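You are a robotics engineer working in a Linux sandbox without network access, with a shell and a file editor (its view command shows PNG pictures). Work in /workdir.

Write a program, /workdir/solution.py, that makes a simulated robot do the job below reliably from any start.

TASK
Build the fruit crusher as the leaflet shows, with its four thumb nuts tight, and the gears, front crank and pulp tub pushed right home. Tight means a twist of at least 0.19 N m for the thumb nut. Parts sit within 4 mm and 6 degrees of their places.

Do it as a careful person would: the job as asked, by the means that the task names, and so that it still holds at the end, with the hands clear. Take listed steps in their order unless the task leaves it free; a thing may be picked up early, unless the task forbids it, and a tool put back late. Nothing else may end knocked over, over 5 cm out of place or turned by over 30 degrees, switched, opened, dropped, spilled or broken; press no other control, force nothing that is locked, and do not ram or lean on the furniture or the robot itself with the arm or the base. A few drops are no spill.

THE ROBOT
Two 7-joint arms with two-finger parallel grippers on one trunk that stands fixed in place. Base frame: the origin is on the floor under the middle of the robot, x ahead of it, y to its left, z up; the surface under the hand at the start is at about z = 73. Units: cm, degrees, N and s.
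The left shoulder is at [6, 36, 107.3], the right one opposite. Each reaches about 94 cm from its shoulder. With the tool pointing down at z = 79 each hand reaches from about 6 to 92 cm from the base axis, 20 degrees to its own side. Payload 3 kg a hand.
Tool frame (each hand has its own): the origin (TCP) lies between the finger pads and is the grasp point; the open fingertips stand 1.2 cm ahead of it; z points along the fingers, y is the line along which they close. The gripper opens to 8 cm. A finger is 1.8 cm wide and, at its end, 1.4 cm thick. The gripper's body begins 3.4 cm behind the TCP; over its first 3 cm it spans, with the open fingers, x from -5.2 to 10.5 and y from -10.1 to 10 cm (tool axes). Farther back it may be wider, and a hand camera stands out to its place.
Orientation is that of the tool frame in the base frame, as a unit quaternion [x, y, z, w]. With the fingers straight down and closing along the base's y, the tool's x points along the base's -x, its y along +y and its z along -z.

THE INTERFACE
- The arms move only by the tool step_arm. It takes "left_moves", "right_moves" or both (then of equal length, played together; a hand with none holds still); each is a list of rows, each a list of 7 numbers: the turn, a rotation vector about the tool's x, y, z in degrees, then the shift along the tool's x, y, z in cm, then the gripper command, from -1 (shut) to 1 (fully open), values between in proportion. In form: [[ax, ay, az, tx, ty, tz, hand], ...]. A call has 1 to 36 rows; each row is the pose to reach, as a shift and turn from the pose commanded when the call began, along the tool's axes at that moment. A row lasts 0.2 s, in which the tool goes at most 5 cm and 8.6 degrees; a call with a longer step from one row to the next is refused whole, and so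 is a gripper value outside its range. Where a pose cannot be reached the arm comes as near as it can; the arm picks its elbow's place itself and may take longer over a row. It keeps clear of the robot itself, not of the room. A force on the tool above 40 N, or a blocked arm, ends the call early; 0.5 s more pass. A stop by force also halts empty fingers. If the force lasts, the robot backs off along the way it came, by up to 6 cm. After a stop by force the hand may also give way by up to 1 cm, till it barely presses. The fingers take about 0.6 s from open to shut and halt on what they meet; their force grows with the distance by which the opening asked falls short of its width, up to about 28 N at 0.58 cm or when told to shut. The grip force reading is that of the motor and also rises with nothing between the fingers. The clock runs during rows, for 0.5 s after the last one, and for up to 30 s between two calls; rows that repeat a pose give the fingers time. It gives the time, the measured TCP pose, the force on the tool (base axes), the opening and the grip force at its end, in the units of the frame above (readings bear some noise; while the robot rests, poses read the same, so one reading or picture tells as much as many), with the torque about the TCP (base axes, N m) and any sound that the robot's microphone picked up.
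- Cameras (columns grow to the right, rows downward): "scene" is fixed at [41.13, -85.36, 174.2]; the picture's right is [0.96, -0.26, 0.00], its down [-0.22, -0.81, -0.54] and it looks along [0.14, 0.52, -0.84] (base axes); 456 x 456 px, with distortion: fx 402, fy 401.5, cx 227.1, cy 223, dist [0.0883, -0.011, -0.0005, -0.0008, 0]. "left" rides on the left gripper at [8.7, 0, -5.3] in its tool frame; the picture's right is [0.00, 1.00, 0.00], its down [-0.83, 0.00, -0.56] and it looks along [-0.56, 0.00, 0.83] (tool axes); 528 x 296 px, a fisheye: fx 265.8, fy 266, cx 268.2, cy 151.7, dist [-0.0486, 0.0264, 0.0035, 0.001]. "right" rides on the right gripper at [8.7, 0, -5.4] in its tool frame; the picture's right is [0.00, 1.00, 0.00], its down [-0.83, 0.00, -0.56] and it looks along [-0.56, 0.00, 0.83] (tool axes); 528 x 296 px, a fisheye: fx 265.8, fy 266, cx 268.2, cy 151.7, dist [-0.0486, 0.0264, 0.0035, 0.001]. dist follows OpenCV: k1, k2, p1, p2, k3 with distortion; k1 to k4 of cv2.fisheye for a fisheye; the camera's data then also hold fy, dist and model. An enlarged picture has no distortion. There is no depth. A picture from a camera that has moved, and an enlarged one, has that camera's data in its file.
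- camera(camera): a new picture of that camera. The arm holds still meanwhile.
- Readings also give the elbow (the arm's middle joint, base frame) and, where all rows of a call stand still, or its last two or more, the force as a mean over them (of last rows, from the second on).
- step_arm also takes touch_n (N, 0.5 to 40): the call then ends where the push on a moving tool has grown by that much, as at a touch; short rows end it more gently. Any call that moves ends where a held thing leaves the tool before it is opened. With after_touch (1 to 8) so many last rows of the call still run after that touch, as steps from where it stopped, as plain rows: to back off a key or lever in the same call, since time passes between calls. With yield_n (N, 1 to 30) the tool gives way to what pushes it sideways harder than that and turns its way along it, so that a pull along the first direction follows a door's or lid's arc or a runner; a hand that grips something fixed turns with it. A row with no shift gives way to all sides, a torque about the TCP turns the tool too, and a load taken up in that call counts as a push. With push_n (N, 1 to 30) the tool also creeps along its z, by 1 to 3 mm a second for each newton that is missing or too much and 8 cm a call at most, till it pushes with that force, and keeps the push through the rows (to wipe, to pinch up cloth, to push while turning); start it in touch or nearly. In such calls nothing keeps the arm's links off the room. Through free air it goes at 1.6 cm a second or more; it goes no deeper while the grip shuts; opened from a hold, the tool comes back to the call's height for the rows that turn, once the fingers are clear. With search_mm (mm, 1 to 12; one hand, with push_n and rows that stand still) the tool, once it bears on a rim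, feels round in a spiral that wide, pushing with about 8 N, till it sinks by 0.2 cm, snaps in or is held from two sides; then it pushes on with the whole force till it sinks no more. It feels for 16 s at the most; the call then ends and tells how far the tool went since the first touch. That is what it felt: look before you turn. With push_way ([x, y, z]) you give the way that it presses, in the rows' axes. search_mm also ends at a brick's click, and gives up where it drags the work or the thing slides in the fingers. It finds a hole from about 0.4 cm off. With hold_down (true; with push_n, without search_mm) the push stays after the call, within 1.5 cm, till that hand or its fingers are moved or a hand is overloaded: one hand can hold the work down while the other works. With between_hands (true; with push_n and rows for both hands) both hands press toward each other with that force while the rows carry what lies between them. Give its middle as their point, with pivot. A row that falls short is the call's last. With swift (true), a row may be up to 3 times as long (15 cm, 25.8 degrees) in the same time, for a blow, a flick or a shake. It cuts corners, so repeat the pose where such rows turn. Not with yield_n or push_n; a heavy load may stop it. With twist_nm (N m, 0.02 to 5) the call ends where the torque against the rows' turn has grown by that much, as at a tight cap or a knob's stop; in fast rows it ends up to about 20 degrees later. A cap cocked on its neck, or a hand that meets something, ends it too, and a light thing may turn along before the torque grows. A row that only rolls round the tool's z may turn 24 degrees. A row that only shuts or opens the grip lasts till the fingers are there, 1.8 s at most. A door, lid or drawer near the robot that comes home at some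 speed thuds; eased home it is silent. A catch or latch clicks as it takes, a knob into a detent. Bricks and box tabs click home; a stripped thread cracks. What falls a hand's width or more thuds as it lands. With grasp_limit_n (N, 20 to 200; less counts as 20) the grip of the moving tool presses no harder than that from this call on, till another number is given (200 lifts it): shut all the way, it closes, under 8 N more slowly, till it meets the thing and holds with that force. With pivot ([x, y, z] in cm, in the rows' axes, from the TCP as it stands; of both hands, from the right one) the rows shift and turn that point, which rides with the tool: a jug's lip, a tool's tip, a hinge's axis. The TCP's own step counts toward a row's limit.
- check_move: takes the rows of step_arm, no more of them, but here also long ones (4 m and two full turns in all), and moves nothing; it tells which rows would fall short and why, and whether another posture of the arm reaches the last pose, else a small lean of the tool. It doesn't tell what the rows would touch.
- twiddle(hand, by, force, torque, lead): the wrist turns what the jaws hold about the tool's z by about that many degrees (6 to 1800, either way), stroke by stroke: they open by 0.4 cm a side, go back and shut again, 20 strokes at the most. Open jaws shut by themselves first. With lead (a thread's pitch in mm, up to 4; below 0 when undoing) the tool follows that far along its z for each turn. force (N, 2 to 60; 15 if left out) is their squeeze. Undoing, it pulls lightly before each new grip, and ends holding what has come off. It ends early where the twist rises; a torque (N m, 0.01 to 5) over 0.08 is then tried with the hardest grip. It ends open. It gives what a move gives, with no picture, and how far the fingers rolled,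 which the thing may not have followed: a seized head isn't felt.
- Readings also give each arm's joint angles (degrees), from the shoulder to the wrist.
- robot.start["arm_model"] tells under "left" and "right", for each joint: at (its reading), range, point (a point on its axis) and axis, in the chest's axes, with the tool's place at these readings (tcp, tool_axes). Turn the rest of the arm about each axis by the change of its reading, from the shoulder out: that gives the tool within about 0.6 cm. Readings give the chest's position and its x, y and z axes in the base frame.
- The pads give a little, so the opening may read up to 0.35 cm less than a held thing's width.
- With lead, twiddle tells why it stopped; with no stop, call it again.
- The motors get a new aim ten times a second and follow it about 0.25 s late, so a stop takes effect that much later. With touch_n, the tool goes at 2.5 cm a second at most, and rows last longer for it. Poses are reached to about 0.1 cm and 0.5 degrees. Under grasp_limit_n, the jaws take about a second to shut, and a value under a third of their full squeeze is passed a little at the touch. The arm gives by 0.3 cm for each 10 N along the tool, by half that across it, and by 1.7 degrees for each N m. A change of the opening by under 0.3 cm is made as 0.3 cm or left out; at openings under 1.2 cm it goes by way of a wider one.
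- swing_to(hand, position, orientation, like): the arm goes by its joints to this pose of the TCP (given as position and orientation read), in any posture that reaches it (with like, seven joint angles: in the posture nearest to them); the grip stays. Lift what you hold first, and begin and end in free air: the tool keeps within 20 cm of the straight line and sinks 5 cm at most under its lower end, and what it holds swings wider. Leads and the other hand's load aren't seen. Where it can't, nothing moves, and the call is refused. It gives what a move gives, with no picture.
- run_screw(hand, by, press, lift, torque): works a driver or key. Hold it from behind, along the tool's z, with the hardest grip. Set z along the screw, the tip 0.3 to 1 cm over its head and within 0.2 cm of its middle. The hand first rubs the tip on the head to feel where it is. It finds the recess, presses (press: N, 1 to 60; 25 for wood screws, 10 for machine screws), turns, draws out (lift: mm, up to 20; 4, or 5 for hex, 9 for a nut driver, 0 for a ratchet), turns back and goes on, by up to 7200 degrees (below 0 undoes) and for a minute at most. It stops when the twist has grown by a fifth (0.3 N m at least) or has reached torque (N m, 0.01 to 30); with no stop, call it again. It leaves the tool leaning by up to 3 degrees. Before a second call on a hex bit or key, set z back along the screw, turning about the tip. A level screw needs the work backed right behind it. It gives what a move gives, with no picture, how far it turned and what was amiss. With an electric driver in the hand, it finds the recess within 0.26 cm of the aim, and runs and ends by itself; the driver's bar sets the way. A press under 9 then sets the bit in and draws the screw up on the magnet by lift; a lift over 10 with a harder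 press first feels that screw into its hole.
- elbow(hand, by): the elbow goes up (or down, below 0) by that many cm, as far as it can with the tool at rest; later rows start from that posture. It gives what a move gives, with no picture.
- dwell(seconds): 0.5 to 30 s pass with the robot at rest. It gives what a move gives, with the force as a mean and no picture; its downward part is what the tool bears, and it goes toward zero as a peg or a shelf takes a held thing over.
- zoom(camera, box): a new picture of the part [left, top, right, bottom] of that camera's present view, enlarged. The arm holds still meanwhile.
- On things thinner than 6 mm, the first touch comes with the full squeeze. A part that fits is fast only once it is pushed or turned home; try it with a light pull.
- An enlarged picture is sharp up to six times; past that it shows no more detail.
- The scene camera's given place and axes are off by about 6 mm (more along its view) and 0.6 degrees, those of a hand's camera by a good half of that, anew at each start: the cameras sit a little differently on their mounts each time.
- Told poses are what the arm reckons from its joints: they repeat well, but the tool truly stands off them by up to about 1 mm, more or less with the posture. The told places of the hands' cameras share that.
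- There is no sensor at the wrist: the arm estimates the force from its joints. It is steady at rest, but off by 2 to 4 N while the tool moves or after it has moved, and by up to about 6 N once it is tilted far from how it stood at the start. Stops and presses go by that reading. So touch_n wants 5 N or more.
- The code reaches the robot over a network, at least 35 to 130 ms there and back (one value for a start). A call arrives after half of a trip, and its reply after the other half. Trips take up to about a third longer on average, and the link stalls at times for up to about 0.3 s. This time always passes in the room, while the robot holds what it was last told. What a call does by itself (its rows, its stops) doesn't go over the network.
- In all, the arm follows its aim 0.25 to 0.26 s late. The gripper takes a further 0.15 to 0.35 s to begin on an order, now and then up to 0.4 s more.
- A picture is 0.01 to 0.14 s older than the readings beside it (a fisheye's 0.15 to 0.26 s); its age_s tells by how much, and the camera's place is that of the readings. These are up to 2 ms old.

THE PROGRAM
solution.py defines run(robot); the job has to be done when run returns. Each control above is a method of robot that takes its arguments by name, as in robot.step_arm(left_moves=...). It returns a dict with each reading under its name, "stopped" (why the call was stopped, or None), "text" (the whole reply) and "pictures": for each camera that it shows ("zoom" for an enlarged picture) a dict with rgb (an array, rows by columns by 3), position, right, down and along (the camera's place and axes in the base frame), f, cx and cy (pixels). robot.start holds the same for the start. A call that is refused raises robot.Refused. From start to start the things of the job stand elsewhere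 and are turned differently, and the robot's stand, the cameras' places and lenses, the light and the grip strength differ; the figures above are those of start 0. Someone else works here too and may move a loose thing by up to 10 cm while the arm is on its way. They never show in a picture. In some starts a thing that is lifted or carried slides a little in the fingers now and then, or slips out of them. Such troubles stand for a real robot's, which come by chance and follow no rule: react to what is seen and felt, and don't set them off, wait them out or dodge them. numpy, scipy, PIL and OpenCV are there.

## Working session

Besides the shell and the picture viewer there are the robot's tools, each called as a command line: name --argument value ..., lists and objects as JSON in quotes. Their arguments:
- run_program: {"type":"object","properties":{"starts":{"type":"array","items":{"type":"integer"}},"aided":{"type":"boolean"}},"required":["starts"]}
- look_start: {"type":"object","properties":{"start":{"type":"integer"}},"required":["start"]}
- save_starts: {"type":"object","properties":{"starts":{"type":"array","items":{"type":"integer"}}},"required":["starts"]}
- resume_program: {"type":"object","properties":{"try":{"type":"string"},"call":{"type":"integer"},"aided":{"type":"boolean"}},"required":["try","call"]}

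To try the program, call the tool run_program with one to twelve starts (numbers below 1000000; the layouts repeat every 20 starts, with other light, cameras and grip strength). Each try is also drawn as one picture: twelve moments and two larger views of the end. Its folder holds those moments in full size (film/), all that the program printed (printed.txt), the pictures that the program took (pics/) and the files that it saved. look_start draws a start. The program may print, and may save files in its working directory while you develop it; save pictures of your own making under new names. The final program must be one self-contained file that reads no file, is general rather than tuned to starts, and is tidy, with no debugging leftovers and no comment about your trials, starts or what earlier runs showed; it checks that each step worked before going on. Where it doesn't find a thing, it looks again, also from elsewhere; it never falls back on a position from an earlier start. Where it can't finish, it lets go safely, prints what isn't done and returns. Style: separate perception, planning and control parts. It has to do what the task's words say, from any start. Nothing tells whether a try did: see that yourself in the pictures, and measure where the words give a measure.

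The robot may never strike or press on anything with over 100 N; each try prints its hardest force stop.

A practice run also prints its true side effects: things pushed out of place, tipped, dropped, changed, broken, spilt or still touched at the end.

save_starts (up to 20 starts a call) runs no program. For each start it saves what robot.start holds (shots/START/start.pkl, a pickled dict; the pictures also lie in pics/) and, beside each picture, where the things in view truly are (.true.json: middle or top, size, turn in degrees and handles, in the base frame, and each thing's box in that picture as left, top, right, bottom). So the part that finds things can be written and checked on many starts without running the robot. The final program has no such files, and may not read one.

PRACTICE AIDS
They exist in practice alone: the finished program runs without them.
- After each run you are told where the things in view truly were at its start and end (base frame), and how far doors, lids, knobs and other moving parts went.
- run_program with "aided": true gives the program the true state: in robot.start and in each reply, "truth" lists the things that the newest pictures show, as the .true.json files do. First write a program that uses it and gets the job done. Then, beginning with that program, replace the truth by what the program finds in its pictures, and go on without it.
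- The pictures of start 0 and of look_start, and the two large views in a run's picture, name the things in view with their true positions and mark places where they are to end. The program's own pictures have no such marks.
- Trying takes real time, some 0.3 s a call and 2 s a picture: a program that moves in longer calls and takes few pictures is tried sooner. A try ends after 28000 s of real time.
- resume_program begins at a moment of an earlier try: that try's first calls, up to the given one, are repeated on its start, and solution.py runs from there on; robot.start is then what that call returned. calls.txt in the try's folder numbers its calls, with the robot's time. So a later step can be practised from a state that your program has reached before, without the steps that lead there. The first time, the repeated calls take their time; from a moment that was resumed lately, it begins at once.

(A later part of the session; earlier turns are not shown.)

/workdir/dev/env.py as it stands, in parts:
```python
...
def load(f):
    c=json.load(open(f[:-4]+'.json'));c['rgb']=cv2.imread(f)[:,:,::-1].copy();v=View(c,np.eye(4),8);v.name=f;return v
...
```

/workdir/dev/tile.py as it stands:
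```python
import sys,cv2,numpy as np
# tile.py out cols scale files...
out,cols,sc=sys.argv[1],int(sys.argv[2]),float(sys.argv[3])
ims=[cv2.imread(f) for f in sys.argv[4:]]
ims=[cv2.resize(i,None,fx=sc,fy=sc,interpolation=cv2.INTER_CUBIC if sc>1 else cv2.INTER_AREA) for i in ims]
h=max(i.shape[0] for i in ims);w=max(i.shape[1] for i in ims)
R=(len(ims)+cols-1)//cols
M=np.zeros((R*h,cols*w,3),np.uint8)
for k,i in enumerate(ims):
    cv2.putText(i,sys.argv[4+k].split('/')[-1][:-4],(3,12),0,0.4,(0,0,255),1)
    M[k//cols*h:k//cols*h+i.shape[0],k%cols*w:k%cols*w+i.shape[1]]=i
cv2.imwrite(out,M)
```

run_program --starts '[248,249,250,251,252,253,254,255]' --aided false

```text
start 248: the program ran to its end; ended at 1844 s after 608 calls; force stops 0; side effects: none; picture: runs/047_start248/film.png
truly, at the start (base frame, cm): bearing block middle [49.1, 37.2, 74.3], turned 121.0 degrees; bearing block middle [45.7, 22.5, 74.3], turned -132.0 degrees; bearing block middle [30.6, 1.1, 74.3], turned -174.0 degrees; bearing block middle [42.4, 11.4, 74.3], turned 41.0 degrees; fluted roller middle [52.5, -40.1, 76.6], turned -9.0 degrees; gear middle [39.6, -43.6, 77.1], turned -1.0 degrees; keeper bar middle [35.2, -2.8, 73.5], turned -5.0 degrees; fluted roller middle [60.7, -41.4, 76.6], turned 171.0 degrees; gear middle [39.4, -49.0, 77.1], turned -1.0 degrees; keeper bar middle [39.5, -5.0, 73.5], turned 0.0 degrees; crank middle [50.3, -23.2, 74.1], turned 20.0 degrees; hopper middle [72.9, 34.3, 76.9], turned -160.0 degrees; pulp tub middle [58.8, 14.7, 75.5], turned 108.0 degrees; thumb nut middle [34.1, 34.0, 74.6], turned -86.0 degrees; thumb nut middle [32.5, 28.1, 74.6], turned -77.0 degrees; thumb nut middle [43.9, 29.4, 74.6], turned -90.0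 degrees
truly, at the end (base frame, cm): bearing block middle [57.6, 0.6, 84.2], turned 90.0 degrees; bearing block middle [52.4, 0.6, 84.2], turned -90.0 degrees; bearing block middle [52.4, -10.6, 84.2], turned -90.0 degrees; bearing block middle [57.6, -10.6, 84.2], turned 90.0 degrees; fluted roller middle [57.6, -6.6, 84.5], turned 0.0 degrees; gear middle [57.6, -12.6, 84.5], turned 0.0 degrees; keeper bar middle [55.0, 0.6, 86.0], turned -90.0 degrees; fluted roller middle [52.4, -6.6, 84.5], turned 180.0 degrees; gear middle [52.4, -12.6, 84.5], turned 180.0 degrees; keeper bar middle [55.0, -10.6, 86.0], turned -90.0 degrees; crank middle [52.3, -17.3, 81.1], turned -132.0 degrees; hopper middle [55.0, -4.9, 91.4], turned -90.0 degrees; pulp tub middle [53.4, -5.0, 77.1], turned -90.0 degrees; thumb nut middle [63.5, 0.6, 88.1], turned 35.0 degrees; thumb nut middle [63.5, -10.6, 88.1], turned -81.0 degrees; thumb nut middle [46.5, 0.6, 88.1], turned -109.0 degrees
The fruit crusher is built.

start 249: the program ran to its end; ended at 2161 s after 711 calls; force stops 0; side effects: none; picture: runs/047_start249/film.png
truly, at the start (base frame, cm): bearing block middle [51.4, 19.3, 74.3], turned -52.0 degrees; bearing block middle [47.3, 45.9, 74.3], turned 57.0 degrees; bearing block middle [32.6, 40.1, 74.3], turned -47.0 degrees; bearing block middle [33.6, -12.9, 74.3], turned -15.0 degrees; fluted roller middle [54.9, -35.1, 76.6], turned -14.0 degrees; gear middle [36.9, -41.8, 77.1], turned -10.0 degrees; keeper bar middle [31.3, 1.7, 73.5], turned -6.0 degrees; fluted roller middle [63.0, -37.2, 76.6], turned 166.0 degrees; gear middle [35.9, -47.1, 77.1], turned -10.0 degrees; keeper bar middle [50.5, -18.9, 73.5], turned 72.0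 degrees; crank middle [38.7, -30.8, 74.1], turned 4.0 degrees; hopper middle [62.5, 37.8, 76.9], turned 41.0 degrees; pulp tub middle [67.5, 16.9, 75.5], turned -90.0 degrees; thumb nut middle [38.3, 39.1, 74.6], turned -91.0 degrees; thumb nut middle [41.2, 15.7, 74.6], turned 169.0 degrees; thumb nut middle [47.3, 12.1, 74.6], turned -99.0 degrees
truly, at the end (base frame, cm): bearing block middle [52.4, 0.6, 84.2], turned -90.0 degrees; bearing block middle [52.4, -10.6, 84.2], turned 90.0 degrees; bearing block middle [57.6, 0.6, 84.2], turned 90.0 degrees; bearing block middle [57.6, -10.6, 84.2], turned -90.0 degrees; fluted roller middle [57.6, -6.6, 84.5], turned 0.0 degrees; gear middle [57.6, -12.6, 84.5], turned 0.0 degrees; keeper bar middle [55.1, 0.6, 86.0], turned -90.0 degrees; fluted roller middle [52.4, -6.6, 84.5], turned 180.0 degrees; gear middle [52.3, -12.6, 84.5], turned 180.0 degrees; keeper bar middle [55.0, -10.6, 86.0], turned 90.0 degrees; crank middle [52.3, -17.2, 81.0], turned 178.0 degrees; hopper middle [55.0, -5.0, 91.4], turned 90.0 degrees; pulp tub middle [53.4, -5.0, 77.1], turned -90.0 degrees; thumb nut middle [63.5, 0.6, 88.1], turned -93.0 degrees; thumb nut middle [46.5, 0.6, 88.1], turned 29.0 degrees; thumb nut middle [46.5, -10.6, 88.1], turned -121.0 degrees
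rear left bearing block: the part slipped out of the fingers
The fruit crusher is built.

start 250: the program ran to its end; ended at 1951 s after 668 calls; force stops 0; side effects: none; picture: runs/047_start250/film.png
truly, at the start (base frame, cm): bearing block middle [45.8, 46.9, 74.3], turned 55.0 degrees; bearing block middle [51.2, 28.9, 74.3], turned 49.0 degrees; bearing block middle [44.4, 31.7, 74.3], turned -9.0 degrees; bearing block middle [38.2, 10.9, 74.3], turned 81.0 degrees; fluted roller middle [52.5, -34.7, 76.6], turned 8.0 degrees; gear middle [37.3, -40.6, 77.1], turned -2.0 degrees; keeper bar middle [34.4, -11.7, 73.5], turned -1.0 degrees; fluted roller middle [60.8, -33.5, 76.6], turned -172.0 degrees; gear middle [37.2, -46.0, 77.1], turned -2.0 degrees; keeper bar middle [40.5, -7.8, 73.5], turned -166.0 degrees; crank middle [40.4, -28.6, 74.1], turned -17.0 degrees; hopper middle [67.7, 35.2, 76.9], turned -120.0 degrees; pulp tub middle [53.6, 17.6, 75.5], turned -96.0 degrees; thumb nut middle [32.7, 37.1, 74.6], turned -94.0 degrees; thumb nut middle [38.4, 29.0, 74.6], turned -21.0 degrees; thumb nut middle [41.4, 23.8, 74.6], turned -146.0 degrees
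truly, at the end (base frame, cm): bearing block middle [57.6, 0.6, 84.2], turned 90.0 degrees; bearing block middle [57.6, -10.6, 84.2], turned 90.0 degrees; bearing block middle [52.4, 0.6, 84.2], turned -90.0 degrees; bearing block middle [52.4, -10.6, 84.2], turned 90.0 degrees; fluted roller middle [52.4, -6.6, 84.5], turned 180.0 degrees; gear middle [57.6, -12.6, 84.5], turned 0.0 degrees; keeper bar middle [55.1, 0.5, 86.0], turned -90.0 degrees; fluted roller middle [57.6, -6.6, 84.5], turned 0.0 degrees; gear middle [52.3, -12.6, 84.5], turned 180.0 degrees; keeper bar middle [55.0, -10.7, 86.0], turned -90.0 degrees; crank middle [52.5, -17.2, 81.0], turned 6.0 degrees; hopper middle [55.0, -5.1, 91.4], turned -90.0 degrees; pulp tub middle [53.4, -5.0, 77.1], turned -90.0 degrees; thumb nut middle [63.5, 0.6, 88.1], turned -106.0 degrees; thumb nut middle [46.5, 0.6, 88.1], turned -42.0 degrees; thumb nut middle [63.5, -10.6, 88.1], turned -142.0 degrees
right keeper bar: something is in the hand's way
The fruit crusher is built.

start 251: the program ran to its end; ended at 4574 s after 1790 calls; force stops 0; side effects: gr gear on the floor; picture: runs/047_start251/film.png
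truly, at the start (base frame, cm): bearing block middle [46.9, 18.8, 74.3], turned -132.0 degrees; bearing block middle [53.6, 41.0, 74.3], turned 71.0 degrees; bearing block middle [44.1, 40.3, 74.3], turned -112.0 degrees; bearing block middle [51.3, 31.2, 74.3], turned -122.0 degrees; fluted roller middle [59.9, -33.9, 76.6], turned -2.0 degrees; gear middle [44.2, -43.5, 77.1], turned -32.0 degrees; keeper bar middle [36.3, -10.5, 73.5], turned -2.0 degrees; fluted roller middle [68.2, -34.2, 76.6], turned 178.0 degrees; gear middle [41.4, -48.1, 77.1], turned -32.0 degrees; keeper bar middle [53.7, -20.2, 73.5], turned -88.0 degrees; crank middle [41.7, -31.3, 74.1], turned -1.0 degrees; hopper middle [62.9, 30.4, 76.9], turned 90.0 degrees; pulp tub middle [66.9, 13.7, 75.5], turned -88.0 degrees; thumb nut middle [39.7, 34.4, 74.6], turned -83.0 degrees; thumb nut middle [53.0, 15.1, 74.6], turned -126.0 degrees; thumb nut middle [38.8, 20.5, 74.6], turned 17.0 degrees
truly, at the end (base frame, cm): bearing block middle [57.4, -10.7, 84.2], turned -90.0 degrees; bearing block middle [57.4, 0.6, 84.2], turned 90.0 degrees; bearing block middle [62.6, 0.6, 84.2], turned -90.0 degrees; bearing block middle [62.6, -10.6, 84.2], turned -90.0 degrees; fluted roller middle [62.7, -6.6, 84.5], turned 0.0 degrees; gear middle [62.6, -12.6, 84.5], turned 0.0 degrees; keeper bar middle [60.0, 0.6, 86.0], turned -90.0 degrees; fluted roller middle [57.4, -6.7, 84.5], turned 0.0 degrees; keeper bar middle [60.1, -10.7, 86.0], turned -90.0 degrees; crank middle [41.7, -31.3, 74.1], turned -1.0 degrees; hopper middle [62.9, 30.4, 76.9], turned 90.0 degrees; pulp tub middle [66.9, 13.7, 75.5], turned -88.0 degrees; thumb nut middle [68.5, 0.6, 88.1], turned -96.0 degrees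; thumb nut middle [68.5, -10.6, 88.1], turned -142.0 degrees; thumb nut middle [51.5, 0.6, 88.1], turned -45.0 degrees; thumb nut middle [51.5, -10.6, 88.1], turned 156.0 degrees
front left bearing block: the jaws missed the block
front gear: the part slipped out of the fingers
front gear: no gear can be found
front gear: no gear can be found
front gear: no gear can be found
front gear: no gear can be found
front gear: no gear can be found
Not done: front gear, crank, crank straight down, hopper, pulp tub

start 252: the program ran to its end; ended at 2337 s after 813 calls; force stops 0; side effects: none; picture: runs/047_start252/film.png
truly, at the start (base frame, cm): bearing block middle [33.9, 26.7, 74.3], turned 3.0 degrees; bearing block middle [40.6, 38.3, 74.3], turned 12.0 degrees; bearing block middle [63.7, 2.9, 74.3], turned 171.0 degrees; bearing block middle [62.2, -9.2, 74.3], turned 88.0 degrees; fluted roller middle [42.8, -37.8, 76.6], turned 5.0 degrees; gear middle [30.0, -42.5, 77.1], turned 19.0 degrees; keeper bar middle [47.1, -21.1, 73.5], turned -93.0 degrees; fluted roller middle [51.2, -37.0, 76.6], turned -175.0 degrees; gear middle [31.7, -47.6, 77.1], turned 19.0 degrees; keeper bar middle [26.6, -3.5, 73.5], turned 7.0 degrees; crank middle [30.0, -24.8, 74.1], turned -15.0 degrees; hopper middle [54.7, 36.3, 76.9], turned -122.0 degrees; pulp tub middle [41.7, 14.4, 75.5], turned -66.0 degrees; thumb nut middle [34.7, 38.5, 74.6], turned -106.0 degrees; thumb nut middle [27.1, 27.8, 74.6], turned -147.0 degrees; thumb nut middle [26.5, 19.5, 74.6], turned -69.0 degrees
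truly, at the end (base frame, cm): bearing block middle [47.6, 0.6, 84.2], turned 90.0 degrees; bearing block middle [42.4, -10.6, 84.2], turned 90.0 degrees; bearing block middle [42.4, 0.6, 84.2], turned 90.0 degrees; bearing block middle [47.6, -10.6, 84.2], turned 90.0 degrees; fluted roller middle [42.4, -6.6, 84.5], turned 180.0 degrees; keeper bar middle [45.0, -10.7, 86.0], turned -90.0 degrees; fluted roller middle [47.6, -6.6, 84.5], turned 0.0 degrees; gear middle [42.3, -12.6, 84.5], turned 176.0 degrees; keeper bar middle [44.9, 0.6, 86.0], turned -90.0 degrees; crank middle [42.3, -17.2, 81.0], turned -43.0 degrees; hopper middle [45.0, -5.0, 91.4], turned -90.0 degrees; pulp tub middle [43.3, -5.2, 77.1], turned -89.0 degrees; thumb nut middle [36.5, -10.6, 88.1], turned -121.0 degrees; thumb nut middle [53.5, 0.6, 88.1], turned -44.0 degrees; thumb nut middle [36.5, 0.6, 88.1], turned -86.0 degrees; thumb nut middle [53.5, -10.6, 88.1], turned -169.0 degrees
rear gear: the part slipped out of the fingers
The fruit crusher is built.

start 253: the program ran to its end; ended at 2060 s after 632 calls; force stops 0; side effects: none; picture: runs/047_start253/film.png
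truly, at the start (base frame, cm): bearing block middle [49.0, 18.5, 74.3], turned -74.0 degrees; bearing block middle [50.3, 24.7, 74.3], turned -45.0 degrees; bearing block middle [36.5, -1.6, 74.3], turned -128.0 degrees; bearing block middle [43.4, -35.6, 74.3], turned 161.0 degrees; fluted roller middle [59.6, -56.5, 76.6], turned -5.0 degrees; gear middle [48.5, -58.4, 77.1], turned 15.0 degrees; keeper bar middle [51.2, -41.8, 73.5], turned -91.0 degrees; fluted roller middle [68.0, -57.2, 76.6], turned 175.0 degrees; gear middle [49.9, -63.6, 77.1], turned 15.0 degrees; keeper bar middle [41.5, -19.1, 73.5], turned -6.0 degrees; crank middle [46.2, -48.7, 74.1], turned -3.0 degrees; hopper middle [63.9, 18.6, 76.9], turned 5.0 degrees; pulp tub middle [55.7, -0.8, 75.5], turned 127.0 degrees; thumb nut middle [42.5, 18.6, 74.6], turned -119.0 degrees; thumb nut middle [39.9, 7.7, 74.6], turned 100.0 degrees; thumb nut middle [42.8, 2.5, 74.6], turned -89.0 degrees
truly, at the end (base frame, cm): bearing block middle [62.6, -19.4, 84.2], turned -90.0 degrees; bearing block middle [57.4, -30.6, 84.2], turned -90.0 degrees; bearing block middle [57.4, -19.4, 84.2], turned -90.0 degrees; bearing block middle [62.6, -30.6, 84.2], turned 90.0 degrees; fluted roller middle [62.5, -26.6, 84.5], turned 0.0 degrees; gear middle [62.5, -32.6, 84.5], turned 0.0 degrees; keeper bar middle [60.0, -30.6, 86.0], turned -90.0 degrees; fluted roller middle [57.4, -26.6, 84.5], turned 180.0 degrees; gear middle [57.4, -32.6, 84.5], turned 180.0 degrees; keeper bar middle [60.1, -19.3, 86.0], turned 90.0 degrees; crank middle [57.3, -37.2, 81.0], turned 177.0 degrees; hopper middle [60.0, -25.0, 91.4], turned 90.0 degrees; pulp tub middle [58.4, -25.1, 77.1], turned -90.0 degrees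; thumb nut middle [68.5, -19.4, 88.1], turned -122.0 degrees; thumb nut middle [51.5, -19.4, 88.1], turned 78.0 degrees; thumb nut middle [68.5, -30.6, 88.1], turned -103.0 degrees
The fruit crusher is built.

start 254: the program ran to its end; ended at 2000 s after 667 calls; force stops 0; side effects: none; picture: runs/047_start254/film.png
truly, at the start (base frame, cm): bearing block middle [43.3, 20.0, 74.3], turned 70.0 degrees; bearing block middle [47.5, 2.9, 74.3], turned 53.0 degrees; bearing block middle [42.4, 30.1, 74.3], turned 8.0 degrees; bearing block middle [49.4, 9.8, 74.3], turned -59.0 degrees; fluted roller middle [57.1, -40.2, 76.6], turned 7.0 degrees; gear middle [39.0, -48.4, 77.1], turned 7.0 degrees; keeper bar middle [35.5, -5.8, 73.5], turned -2.0 degrees; fluted roller middle [65.4, -39.2, 76.6], turned -173.0 degrees; gear middle [39.6, -53.8, 77.1], turned 7.0 degrees; keeper bar middle [40.2, -6.9, 73.5], turned 6.0 degrees; crank middle [37.9, -33.0, 74.1], turned -11.0 degrees; hopper middle [67.1, 32.2, 76.9], turned 170.0 degrees; pulp tub middle [59.1, 13.4, 75.5], turned -176.0 degrees; thumb nut middle [41.7, 35.6, 74.6], turned -84.0 degrees; thumb nut middle [43.7, 14.3, 74.6], turned -89.0 degrees; thumb nut middle [35.6, 15.9, 74.6], turned -100.0 degrees
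truly, at the end (base frame, cm): bearing block middle [52.4, -4.4, 84.2], turned 90.0 degrees; bearing block middle [52.4, -15.6, 84.2], turned 90.0 degrees; bearing block middle [57.6, -4.4, 84.2], turned 90.0 degrees; bearing block middle [57.6, -15.6, 84.2], turned -90.0 degrees; fluted roller middle [52.4, -11.6, 84.5], turned 180.0 degrees; gear middle [57.5, -17.6, 84.5], turned 0.0 degrees; keeper bar middle [55.0, -4.5, 86.0], turned -90.0 degrees; fluted roller middle [57.5, -11.6, 84.5], turned 0.0 degrees; keeper bar middle [55.0, -15.6, 86.0], turned 90.0 degrees; crank middle [52.4, -22.3, 81.1], turned -62.0 degrees; hopper middle [54.9, -10.0, 91.4], turned 90.0 degrees; pulp tub middle [53.4, -10.0, 77.1], turned -90.0 degrees; thumb nut middle [63.5, -4.4, 88.1], turned -83.0 degrees; thumb nut middle [46.5, -15.6, 88.1], turned -105.0 degrees; thumb nut middle [46.5, -4.4, 88.1], turned -120.0 degrees; thumb nut middle [63.5, -15.6, 88.1], turned -81.0 degrees
left keeper bar: the jaws missed the bar
The fruit crusher is built.

start 255: the program ran to its end; ended at 2124 s after 737 calls; force stops 0; side effects: none; picture: runs/047_start255/film.png
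truly, at the start (base frame, cm): bearing block middle [53.4, 28.0, 74.3], turned -130.0 degrees; bearing block middle [48.9, 13.8, 74.3], turned -127.0 degrees; bearing block middle [48.0, -5.5, 74.3], turned 23.0 degrees; bearing block middle [40.0, 25.6, 74.3], turned 113.0 degrees; fluted roller middle [58.6, -51.8, 76.6], turned -13.0 degrees; gear middle [47.2, -55.2, 77.1], turned -20.0 degrees; keeper bar middle [39.1, -19.8, 73.5], turned 9.0 degrees; fluted roller middle [66.7, -53.8, 76.6], turned 167.0 degrees; gear middle [45.3, -60.3, 77.1], turned -20.0 degrees; keeper bar middle [57.0, -32.9, 73.5], turned -82.0 degrees; crank middle [45.0, -43.0, 74.1], turned -3.0 degrees; hopper middle [69.8, 20.7, 76.9], turned -154.0 degrees; pulp tub middle [65.0, -0.2, 75.5], turned -63.0 degrees; thumb nut middle [52.8, 21.6, 74.6], turned -87.0 degrees; thumb nut middle [51.4, 2.1, 74.6], turned -70.0 degrees; thumb nut middle [39.7, 9.1, 74.6], turned -29.0 degrees
truly, at the end (base frame, cm): bearing block middle [62.5, -14.4, 84.2], turned -90.0 degrees; bearing block middle [62.6, -25.6, 84.2], turned -90.0 degrees; bearing block middle [57.4, -25.6, 84.2], turned 90.0 degrees; bearing block middle [57.4, -14.4, 84.2], turned 90.0 degrees; fluted roller middle [62.6, -21.6, 84.5], turned 0.0 degrees; keeper bar middle [60.0, -14.4, 86.0], turned 90.0 degrees; fluted roller middle [57.4, -21.6, 84.5], turned 180.0 degrees; gear middle [57.4, -27.6, 84.5], turned 180.0 degrees; keeper bar middle [60.1, -25.7, 86.0], turned 90.0 degrees; crank middle [57.2, -32.2, 81.0], turned 177.0 degrees; hopper middle [60.1, -20.0, 91.4], turned -90.0 degrees; pulp tub middle [58.4, -20.1, 77.1], turned -90.0 degrees; thumb nut middle [68.5, -14.4, 88.1], turned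 -104.0 degrees; thumb nut middle [68.5, -25.6, 88.1], turned 167.0 degrees; thumb nut middle [51.5, -14.4, 88.1], turned -43.0 degrees; thumb nut middle [51.5, -25.6, 88.1], turned -131.0 degrees
right keeper bar: the part slipped out of the fingers
front right thumb nut: the jaws missed the nut
The fruit crusher is built.
```

```bash
cd /workdir && ls runs/047_start251 | head; grep -n 'left the tool' runs/047_start25*/calls.txt runs/047_start249/calls.txt | cut -c1-400; head -5 runs/047_start251/calls.txt | cut -c1-300; ls runs/047_start251/film
```

```text
calls.txt
film
film.png
pics
printed.txt
solution.py
1 3.7 s step_arm
2 5.3 s step_arm
3 6.4 s dwell
4 6.4 s zoom
5 8.3 s step_arm
00_0s.png
01_48s.png
02_169s.png
03_302s.png
04_590s.png
05_981s.png
06_1577s.png
07_1974s.png
08_2703s.png
09_3339s.png
10_4325s.png
11_4574s.png
```

View /workdir/runs/047_start251/film.png

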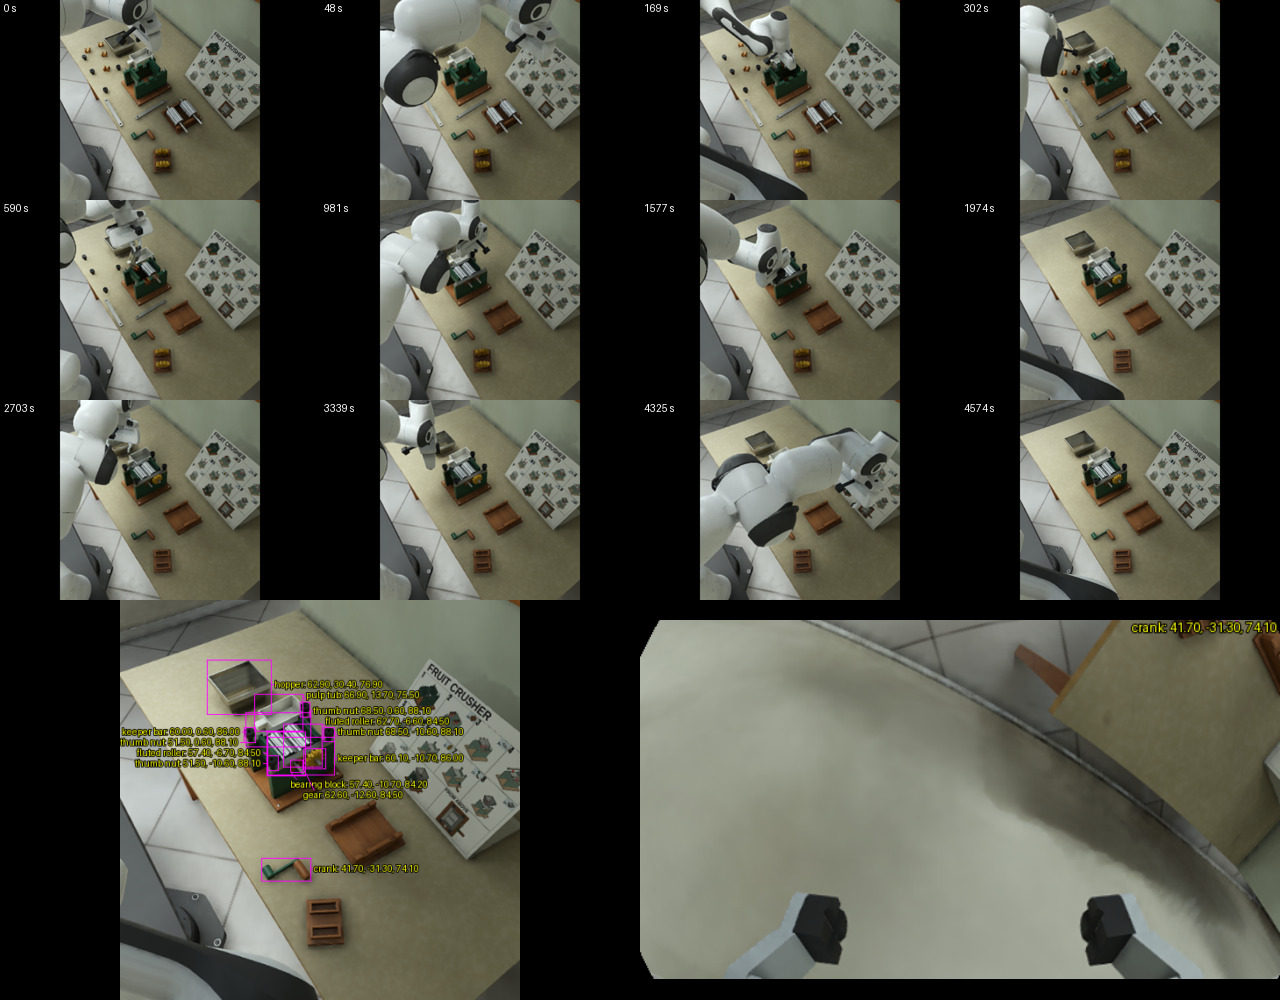

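```bash
cd /workdir && awk '$2>1600 && $2<1900' runs/047_start251/calls.txt | tr '\n' ';' | cut -c1-3500; echo; ls runs/047_start251/pics | wc -l; ls runs/047_start251/pics | grep png | sed -n 95,130p | tr '\n' ' '
```

```text
520 1640.6 s twiddle;521 1641.3 s step_arm;522 1685.9 s twiddle;523 1686.7 s step_arm;524 1721.7 s twiddle;525 1722.5 s step_arm;526 1724.6 s step_arm;527 1725.7 s dwell;528 1725.7 s zoom;529 1728.0 s step_arm;530 1729.1 s dwell;531 1729.1 s zoom;532 1732.1 s step_arm;533 1733.2 s dwell;534 1733.2 s zoom;535 1734.8 s step_arm;536 1735.8 s dwell;537 1735.9 s zoom;538 1739.6 s step_arm;539 1740.7 s dwell;540 1740.7 s zoom;541 1742.2 s step_arm;542 1745.0 s step_arm;543 1746.3 s step_arm;544 1748.3 s step_arm;545 1749.3 s dwell;546 1749.4 s zoom;547 1753.4 s step_arm;548 1756.4 s step_arm;549 1757.4 s dwell;550 1757.6 s zoom;551 1759.4 s step_arm;552 1760.4 s dwell;553 1760.5 s zoom;554 1762.0 s step_arm;555 1764.4 s step_arm;556 1765.9 s step_arm;557 1767.1 s step_arm;558 1769.3 s step_arm;559 1770.3 s dwell;560 1770.3 s zoom;561 1774.4 s step_arm;562 1776.2 s elbow;563 1779.3 s step_arm;564 1781.3 s step_arm;565 1786.6 s step_arm;566 1787.6 s step_arm;567 1789.7 s step_arm;568 1790.8 s dwell;569 1790.8 s zoom;570 1793.3 s step_arm;571 1794.3 s dwell;572 1794.4 s zoom;573 1796.0 s step_arm;574 1797.0 s dwell;575 1797.0 s zoom;576 1800.7 s step_arm;577 1801.8 s dwell;578 1801.8 s zoom;579 1803.3 s step_arm;580 1806.1 s step_arm;581 1807.2 s step_arm;582 1809.2 s step_arm;583 1810.2 s dwell;584 1810.3 s zoom;585 1813.5 s step_arm;586 1815.1 s dwell;587 1815.8 s step_arm;588 1819.9 s step_arm;589 1820.9 s dwell;590 1821.0 s zoom;591 1822.5 s step_arm;592 1823.6 s dwell;593 1823.6 s zoom;594 1826.4 s step_arm;595 1827.4 s dwell;596 1827.5 s zoom;597 1838.0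 s step_arm;598 1839.1 s dwell;599 1839.1 s zoom;600 1851.1 s step_arm;601 1852.2 s dwell;602 1852.2 s zoom;603 1863.1 s step_arm;604 1864.1 s dwell;605 1864.2 s zoom;606 1872.8 s step_arm;607 1873.8 s dwell;608 1873.9 s zoom;609 1883.2 s step_arm;610 1884.3 s dwell;611 1884.3 s zoom;612 1892.9 s step_arm;613 1894.0 s dwell;614 1894.0 s zoom;

962
1222_zoom.png 1225_zoom.png 1229_zoom.png 1233_zoom.png 1237_zoom.png 123_zoom.png 1240_zoom.png 1243_zoom.png 1247_zoom.png 1251_zoom.png 1255_zoom.png 1258_zoom.png 1262_zoom.png 1265_zoom.png 1268_zoom.png 1271_zoom.png 1274_zoom.png 1277_zoom.png 1280_zoom.png 1283_zoom.png 1286_zoom.png 1289_zoom.png 1292_zoom.png 1295_zoom.png 1298_zoom.png 1301_zoom.png 1304_zoom.png 1307_zoom.png 1311_zoom.png 1316_zoom.png 1321_zoom.png 1324_zoom.png 1327_zoom.png 1330_zoom.png 1333_zoom.png 1336_zoom.png 
```

```bash
cd /workdir && P=runs/047_start251/pics; python3 dev/tile.py view/g251.png 3 0.75 $P/578_zoom.png $P/584_zoom.png $P/590_zoom.png $P/593_zoom.png $P/596_zoom.png $P/599_zoom.png; for n in 578 584 590; do python3 -c "
import json;d=json.load(open('$P/${n}_zoom.json'));print($n,{k:d[k] for k in d if k in('position','along')})"; done
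```

```text
[ WARN:0@0.007] global loadsave.cpp:275 findDecoder imread_('runs/047_start251/pics/578_zoom.png'): can't open/read file: check file path/integrity
[ WARN:0@0.007] global loadsave.cpp:275 findDecoder imread_('runs/047_start251/pics/584_zoom.png'): can't open/read file: check file path/integrity
[ WARN:0@0.007] global loadsave.cpp:275 findDecoder imread_('runs/047_start251/pics/590_zoom.png'): can't open/read file: check file path/integrity
[ WARN:0@0.007] global loadsave.cpp:275 findDecoder imread_('runs/047_start251/pics/593_zoom.png'): can't open/read file: check file path/integrity
[ WARN:0@0.007] global loadsave.cpp:275 findDecoder imread_('runs/047_start251/pics/596_zoom.png'): can't open/read file: check file path/integrity
[ WARN:0@0.007] global loadsave.cpp:275 findDecoder imread_('runs/047_start251/pics/599_zoom.png'): can't open/read file: check file path/integrity
Traceback (most recent call last):
  File "/workdir/dev/tile.py", line 5, in <module>
    ims=[cv2.resize(i,None,fx=sc,fy=sc,interpolation=cv2.INTER_CUBIC if sc>1 else cv2.INTER_AREA) for i in ims]
         ~~~~~~~~~~^^^^^^^^^^^^^^^^^^^^^^^^^^^^^^^^^^^^^^^^^^^^^^^^^^^^^^^^^^^^^^^^^^^^^^^^^^^^^^
cv2.error: OpenCV(4.12.0) /io/opencv/modules/imgproc/src/resize.cpp:4208: error: (-215:Assertion failed) !ssize.empty() in function 'resize'

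Traceback (most recent call last):
  File "<string>", line 2, in <module>
    import json;d=json.load(open('runs/047_start251/pics/578_zoom.json'));print(578,{k:d[k] for k in d if k in('position','along')})
                            ~~~~^^^^^^^^^^^^^^^^^^^^^^^^^^^^^^^^^^^^^^^^
FileNotFoundError: [Errno 2] No such file or directory: 'runs/047_start251/pics/578_zoom.json'
Traceback (most recent call last):
  File "<string>", line 2, in <module>
    import json;d=json.load(open('runs/047_start251/pics/584_zoom.json'));print(584,{k:d[k] for k in d if k in('position','along')})
                            ~~~~^^^^^^^^^^^^^^^^^^^^^^^^^^^^^^^^^^^^^^^^
FileNotFoundError: [Errno 2] No such file or directory: 'runs/047_start251/pics/584_zoom.json'
Traceback (most recent call last):
  File "<string>", line 2, in <module>
    import json;d=json.load(open('runs/047_start251/pics/590_zoom.json'));print(590,{k:d[k] for k in d if k in('position','along')})
                            ~~~~^^^^^^^^^^^^^^^^^^^^^^^^^^^^^^^^^^^^^^^^
FileNotFoundError: [Errno 2] No such file or directory: 'runs/047_start251/pics/590_zoom.json'
```

View /workdir/view/g251.png

```text
The path /workdir/view/g251.png does not exist. Please provide a valid path.
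```

```bash
cd /workdir && P=runs/047_start251/pics; ls $P | grep png | sort -n | awk -F_ '$1>555 && $1<640' | tr '\n' ' '; echo; grep zoom runs/047_start251/calls.txt | awk '{print $1}' > /tmp/a; ls $P | grep 'zoom.png' | sort -n > /tmp/b; paste /tmp/a /tmp/b | awk '$1>570 && $1<603'; F=$(paste /tmp/a /tmp/b | awk -v p=$P '$1>=578 && $1<=599 {print p"/"$2}'); python3 dev/tile.py view/g251.png 3 0.75 $F
```

```text
561_zoom.png 565_zoom.png 568_zoom.png 583_zoom.png 586_zoom.png 589_zoom.png 592_zoom.png 595_zoom.png 601_zoom.png 605_zoom.png 608_zoom.png 615_zoom.png 625_zoom.png 628_zoom.png 631_zoom.png 634_zoom.png 
572	628_zoom.png
575	631_zoom.png
578	634_zoom.png
584	640_zoom.png
590	646_zoom.png
593	649_zoom.png
596	652_zoom.png
599	655_zoom.png
602	658_zoom.png
```

View /workdir/view/g251.png

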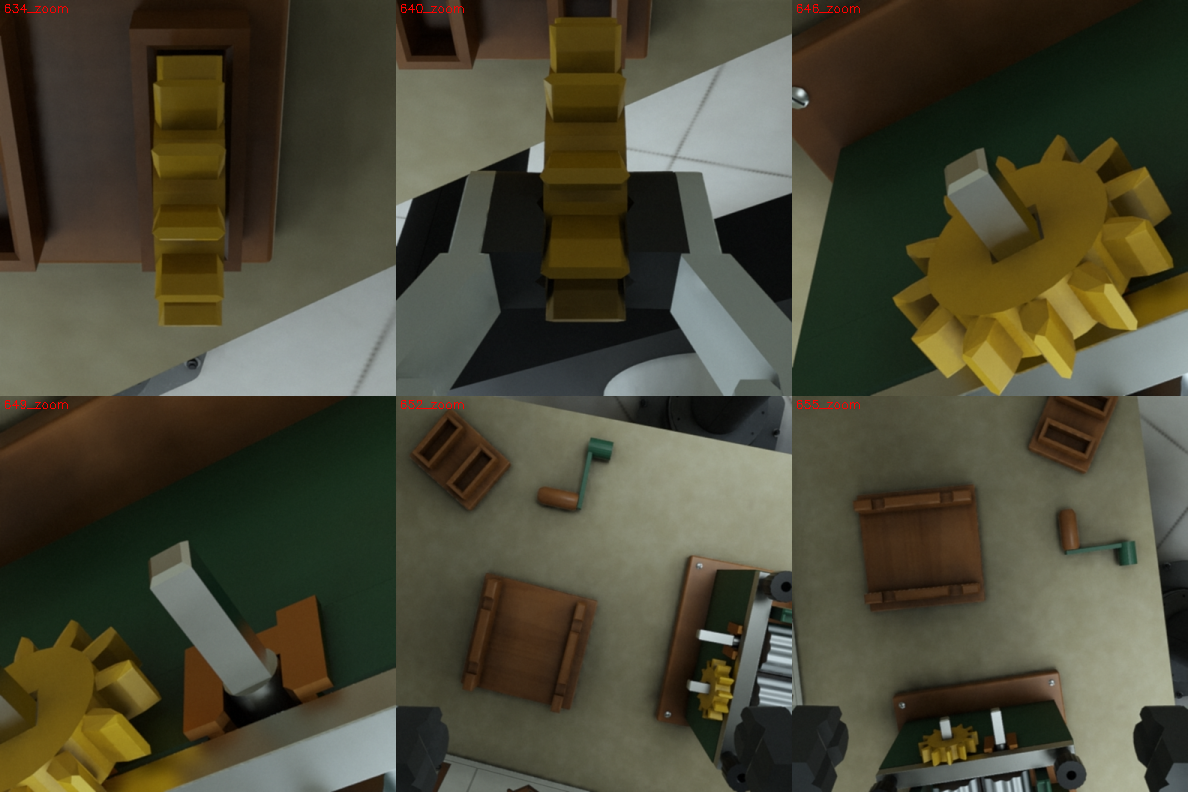

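```bash
cd /workdir; cat dev/slips.py; cat dev/x_stress.py; cat dev/x_run.py; cat dev/hooks.py
```

```text
import re,glob,sys,numpy as np
for f in sorted(sum((glob.glob(f'/workdir/runs/{p}*/log.txt') for p in sys.argv[1:]),[])):
    L=open(f).read().split('\n'); prev=None
    for i,l in enumerate(L):
        m=re.search(r'step_arm [lr] (\d+) .* p \[([^]]*)\].* w ([\d.]+) g ([\d.]+)',l)
        if not m: continue
        p=np.array(m[2].split(),float)
        if 'left the tool' in l:
            row=re.search(r'in row (\d+)',l)[1]; kind=next(x for x in L[i:] if 'SETBACK' in x).split(' the part')[0].split()[-1]
            found=None
            for x in L[i:]:
                q=re.search(r'make out \w+ \[\(\[([^]]*)\], \[([^]]*)\], ([\d.]+)',x)
                if q and float(q[3])>0.5: found=np.array(q[1].split(','),float),q[2],q[3]; break
            print(f.split('/')[3][9:],kind,f'row {row}/{m[1]} g{g} h{p[2]-74.5:.0f} moved{np.linalg.norm((p-prev)[:2]):.0f}', found and f'from stop {np.linalg.norm((found[0]-p)[:2]):.1f} from start {np.linalg.norm((found[0]-prev)[:2]):.1f} up [{found[1]}] {found[2]}')
        prev,g=p,m[4]

# dev only: the program drops parts by itself, to exercise the recovery
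_P = dict(block=.5, roller=.12, bar=.25, nut=.5, gear=.4, crank=.5, hopper=.5, tub=.5)
_S = dict(armed=False, rng=None)
_attempt0, _travel0 = Builder.attempt, Handler.travel
def _attempt(self, name, step, *where):
    if _S['rng'] is None: _S['rng'] = np.random.default_rng(int(np.asarray(self.robot.start['pictures']['left']['rgb']).astype(int).sum()))
    _S['armed'] = name != 'clear'
    ok = _attempt0(self, name, step, *where)
    if not ok and name.split()[-1] in ('nut', 'gear', 'crank', 'down', 'hopper'):
        print('SKIPPED', name); note('SKIPPED', name)
        for kind, n in self.scene.missing().items(): COUNTS[kind] -= n
        _attempt0(self, 'clear', self.stand_clear)
        return True
    return ok
def _travel(self, goal):
    if self.load and _S['armed']:
        _S['armed'] = False
        if _S['rng'].random() < _P[self.load.kind]:
            arm = self.arm
            rows = arm.paced(route(arm, goal, self.movers, self.obstacles(), True)[:-1], 0.6)
            run_ = np.cumsum([gap(a, b)[0] for a, b in zip([arm.tool] + rows, rows)])
            k = int(np.searchsorted(run_, _S['rng'].uniform(0, min(45, run_[-1]))))
            if k > 8: arm.follow(rows[:k - 6], 0.6, 3); rows = rows[k - 6:]; k = 6
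            moves = [[*np.roll(to_twist(inverse(arm.tool) @ p), 3).tolist(), (arm.jaws if i < k - 1 else self.grip.width + 0.7) / 4 - 1] for i, p in enumerate(rows[:k + 3])]
            arm.jaws = self.grip.width + 0.7
            arm.read(self.robot.step_arm(**{arm.side + '_moves': moves}))
            note('OWN DROP', self.load.kind, arm.tool[:3, 3])
            raise Setback('own drop')
    _travel0(self, goal)
Builder.attempt, Handler.travel = _attempt, _travel
ATTEMPTS = 5

def save_state(b, k):
    d = dict(step=k, calls=_CALLS[0], start={a: v for a, v in b.robot.start.items() if a not in ('pictures', 'truth')},
             pics={s: {a: (v if a != 'rgb' else v[:4, :4]) for a, v in b.robot.start['pictures'][s].items()} for s in ('left', 'right')},
             arms={a.side: {x: v for x, v in a.__dict__.items() if x not in ('robot', 'kinematics')} for a in (b.left, b.right)},
             frames={a.side: f for a, f in b.frames.items()}, arm=b.arm.side, level=b.scene.level, headroom=b.headroom, footprints=b.scene.footprints,
             things=[{x: v for x, v in t.__dict__.items() if x != 'shape'} for t in b.scene.things])
    _pickle.dump(d, open(f'state_{k:02d}_{_CALLS[0]}.pkl', 'wb'))
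def run(robot):
    import base64
    robot = Logged(robot); first = 0
    if RESUME:
        d = _pickle.loads(base64.b64decode(RESUME)); robot.start = dict(d['start'], pictures=d['pics'])
    b = Builder(robot)
    if RESUME:
        first, _CALLS[0] = d['step'], d['calls']
        for a in (b.left, b.right): a.__dict__.update(d['arms'][a.side]); b.frames[a] = d['frames'][a.side]
        b.arm, b.scene.level, b.headroom = getattr(b, d['arm']), d['level'], d['headroom'] or 6.5
        for t in d['things']: b.scene.things.append(Thing(t['kind'], t['pose'])); b.scene.things[-1].__dict__.update(t)
        b.scene.footprints = d.get('footprints', np.vstack([apply(t.pose, t.shape.corners)[:, :2] for t in b.scene.things]))
    for k, step in enumerate(b.steps()):
        if first <= k <= LAST + 1:
            save_state(b, k)
            if k > LAST: break
            note('=====', k, step[0])
            if not b.attempt(*step):
                print('GAVE UP at', k, step[0]); break
    else: print('BUILT')
    b.attempt('clear', b.stand_clear)


# ---------------------------------------------------------------- dev hooks
import time as _time, pickle as _pickle, os as _os
np.set_printoptions(suppress=True, linewidth=200, precision=2)
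_CALLS = [0]
_T0 = _time.time()
def note(*a):
    with open('log.txt', 'a') as f: print(f'[{_CALLS[0]} {_time.time()-_T0:.0f}s]', *[np.round(x, 3) if isinstance(x, (float, np.floating)) else x for x in a], file=f)
def keep_view(arm, view):
    view.call = _CALLS[0]
    with open('views.pkl', 'ab') as f:
        _pickle.dump(dict(call=_CALLS[0], side=arm.side, tool=arm.tool, opening=arm.opening, correction=arm.correction, told=view.told, truth=_TRUTH[0]), f)
_TRUTH = [None]
class Logged:
    def __init__(s, robot): s._r = robot; s.start = robot.start; s.Refused = robot.Refused
    def __getattr__(s, name):
        if name.startswith('_'): raise AttributeError(name)
        def call(**kw):
            try: r = getattr(s._r, name)(**kw)
            except s.Refused as e:
                note('  REFUSED', name, e); raise
            _CALLS[0] += 1
            if r.get('truth') is not None: _TRUTH[0] = r['truth']
            h = kw.get('hand') or kw.get('camera') or ('left' if 'left_moves' in kw else 'right')
            o = {k: v for k, v in kw.items() if not k.endswith('_moves') and k not in ('hand', 'box', 'camera')}
            if name == 'zoom' or h + '_position' not in r: note('  .', name, h[0], r['text'][:300] if name == 'check_move' else '')
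            else:
                rows = kw.get(h + '_moves', [])
                note('  .', name, h[0], len(rows), np.array(rows[-1]) if rows else '', o or '', 'p', np.array(r[h + '_position']), 'F', np.array(r[h + '_force']).round(1), 'M', np.array(r[h + '_moment']),
                     'w', r[h + '_gripper_width'], 'g', r[h + '_grasp_force'], 'j', np.array(r[h + '_joint angles']).round().astype(int), r['stopped'] or '')
                extra = [l for l in r['text'].split('\n') if l.strip() and not l.startswith(('left_', 'right_', 'chest', 'time', 'truth', 'left joints', 'right joints'))]
                if extra: note('    T', ' | '.join(extra)[:500])
            return r
        return call
def show(view, items, others=(), txt=''):
    im = np.ascontiguousarray(view.rgb[:, :, ::-1])
    for k, (sh, T) in enumerate(items):
        px = view.edges_of(sh, T, [o for j, o in enumerate(items) if j != k] + list(others))[1]
        for p in px: cv2.circle(im, tuple(np.round(p * 16).astype(int)), 10, (255, 0, 255) if k == 0 else (0, 255, 255), -1, cv2.LINE_AA, 4)
    cv2.putText(im, txt, (3, 520), 0, 0.6, (0, 0, 255), 2)
    cv2.imwrite(f'o{_CALLS[0]:04d}.jpg', im, [cv2.IMWRITE_JPEG_QUALITY, 88])
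    names = {id(v): k for k, v in SHAPES.items()}
    with open('shown.pkl', 'ab') as f:
        _pickle.dump(dict(call=view.call, txt=txt, items=[(names.get(id(s)), T) for s, T in items], others=[(names.get(id(s)), T) for s, T in others]), f)
```

```bash
cd /workdir && grep -a -h 'SETBACK' runs/04[0-5]*/log.txt runs/03*/log.txt | sed 's/^[^S]*SETBACK//' | sed 's/rear \|front \|left \|right //g' | sort | uniq -c | sort -rn | head -30
```

```text
     11  bearing block the part slipped out of the fingers
      7  thumb nut no nut can be brought to its place
      6  pulp tub the arm fell short 
      6  keeper bar the bar droops in the fingers
      5  thumb nut the nut is not tight on its bar
      5  pulp tub no tub can be brought to its place
      5  crank no crank can be brought to its place
      5  bearing block the block is not where it was
      5  bearing block no block can be brought to its place
      4  keeper bar no bar can be brought to its place
      3  thumb nut the nut sits askew in the fingers
      3  thumb nut the nut is not where it was
      3  hopper the part slipped out of the fingers
      3  bearing block the jaws missed the block
      2  thumb nut the part slipped out of the fingers
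      2  keeper bar the jaws missed the bar
      2  gear the part slipped out of the fingers
      2  crank the part slipped out of the fingers
      1  thumb nut the arm fell short 
      1  thumb nut no nut can be found
      1  pulp tub the tub is not where it was
      1  pulp tub the tub is not on the frame
      1  pulp tub the tub is not home
      1  keeper bar the part slipped out of the fingers
      1  keeper bar the bar doesn't sit right
      1  keeper bar the arm fell short stopped in row 9 (hand): the force on the tool passed its limit at 84 N (the readings are from after the stop); the commanded pose is now the measured one
      1  keeper bar something is in the hand's way
      1  gear the gear won't go in
      1  finding the parts the frame is nowhere to be seen
      1  crank the jaws missed the crank
```

```bash
cd /workdir; grep -a -A12 'action Move right gear' runs/046_start244/log.txt runs/046_start245/log.txt | grep -a 'step_arm' | sed 's/.*step_arm//; s/ p \[.* w / w /; s/ j .*//' | head -12; echo; grep -a -A14 'action Move left block' runs/046_start245/log.txt | grep -a 'step_arm' | sed 's/.*step_arm//; s/ p \[.* w / w /; s/ j .*//' | head -12
```

```text
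 r 14 [ -4.05   3.62 -90.25  -4.69   0.2    3.38  -0.35]  w 2.57 g 0.0
 r 4 [-0.02  0.42  0.14  0.04  0.02  3.51 -0.35]  w 2.57 g 0.3
 r 11 [-0.16 -0.03 -0.09 -0.02  0.01  4.03 -0.35] {'touch_n': 10} w 2.57 g 0.1
 r 1 [ 0.  0.  0.  0.  0.  0. -1.]  w 1.33 g 43.7
 r 7 [-0.   -0.   -0.    0.05  0.02 -5.   -1.  ]  w 1.33 g 44.1
 r 18 [ -0.7    7.33  -5.95 -18.11  26.05  -8.76  -1.  ]  w 1.33 g 43.7
 r 11 [ 2.93  4.43 65.79 33.14 -2.08  5.27 -0.35]  w 2.61 g 0.1
 r 4 [-0.03 -0.12  0.22 -0.03 -0.04  3.37 -0.35]  w 2.61 g 0.1
 r 11 [-0.35  0.24 -0.36  0.01  0.    4.01 -0.35] {'touch_n': 10} w 2.61 g 0.0
 r 1 [ 0.  0.  0.  0.  0.  0. -1.]  w 1.33 g 44.0
 r 7 [ 0.   -0.   -0.   -0.01  0.03 -5.   -1.  ]  w 1.33 g 44.4
 r 18 [ -0.31   7.25  -5.65 -13.13  30.92  -8.49  -1.  ]  w 1.33 g 44.0

 r 13 [  3.     0.5   29.24   3.3  -45.03  -9.36  -0.18]  w 3.28 g 0.1
 r 12 [ -2.78   1.21  30.45  18.93 -36.05  -7.94  -0.18]  w 3.28 g 0.1
 l 13 [ -2.15  -1.41  76.19   9.64 -43.15  15.22  -0.07]  w 3.71 g 0.1
 l 12 [  2.21  -1.71  65.16  -1.82 -40.18  11.9   -0.07]  w 3.71 g 0.0
 l 8 [ 0.    0.    0.    0.02  0.   -4.   -0.07] {'touch_n': 25} w 3.71 g 0.0
 l 9 [ 11.6   28.34 -43.01  -0.97   1.01 -24.19   1.  ]  w 7.96 g 0.0
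 l 5 [  0.54  -4.75 -16.05  -5.42  -0.1    7.7   -0.07]  w 3.71 g 0.0
 l 4 [ 0.04 -0.06  0.33  0.03 -0.07  3.52 -0.07]  w 3.71 g 0.1
 l 10 [-0.03 -0.15 -0.24  0.02  0.07  3.98 -0.07] {'touch_n': 10} w 3.71 g 0.1
 l 1 [ 0.  0.  0.  0.  0.  0. -1.]  w 2.46 g 44.0
 l 1 [ 0.    0.    0.    0.    0.    0.   -0.44]  w 2.5 g 22.7
 l 7 [ 0.    0.    0.   -0.02  0.04 -5.   -0.44]  w 2.5 g 23.0
```

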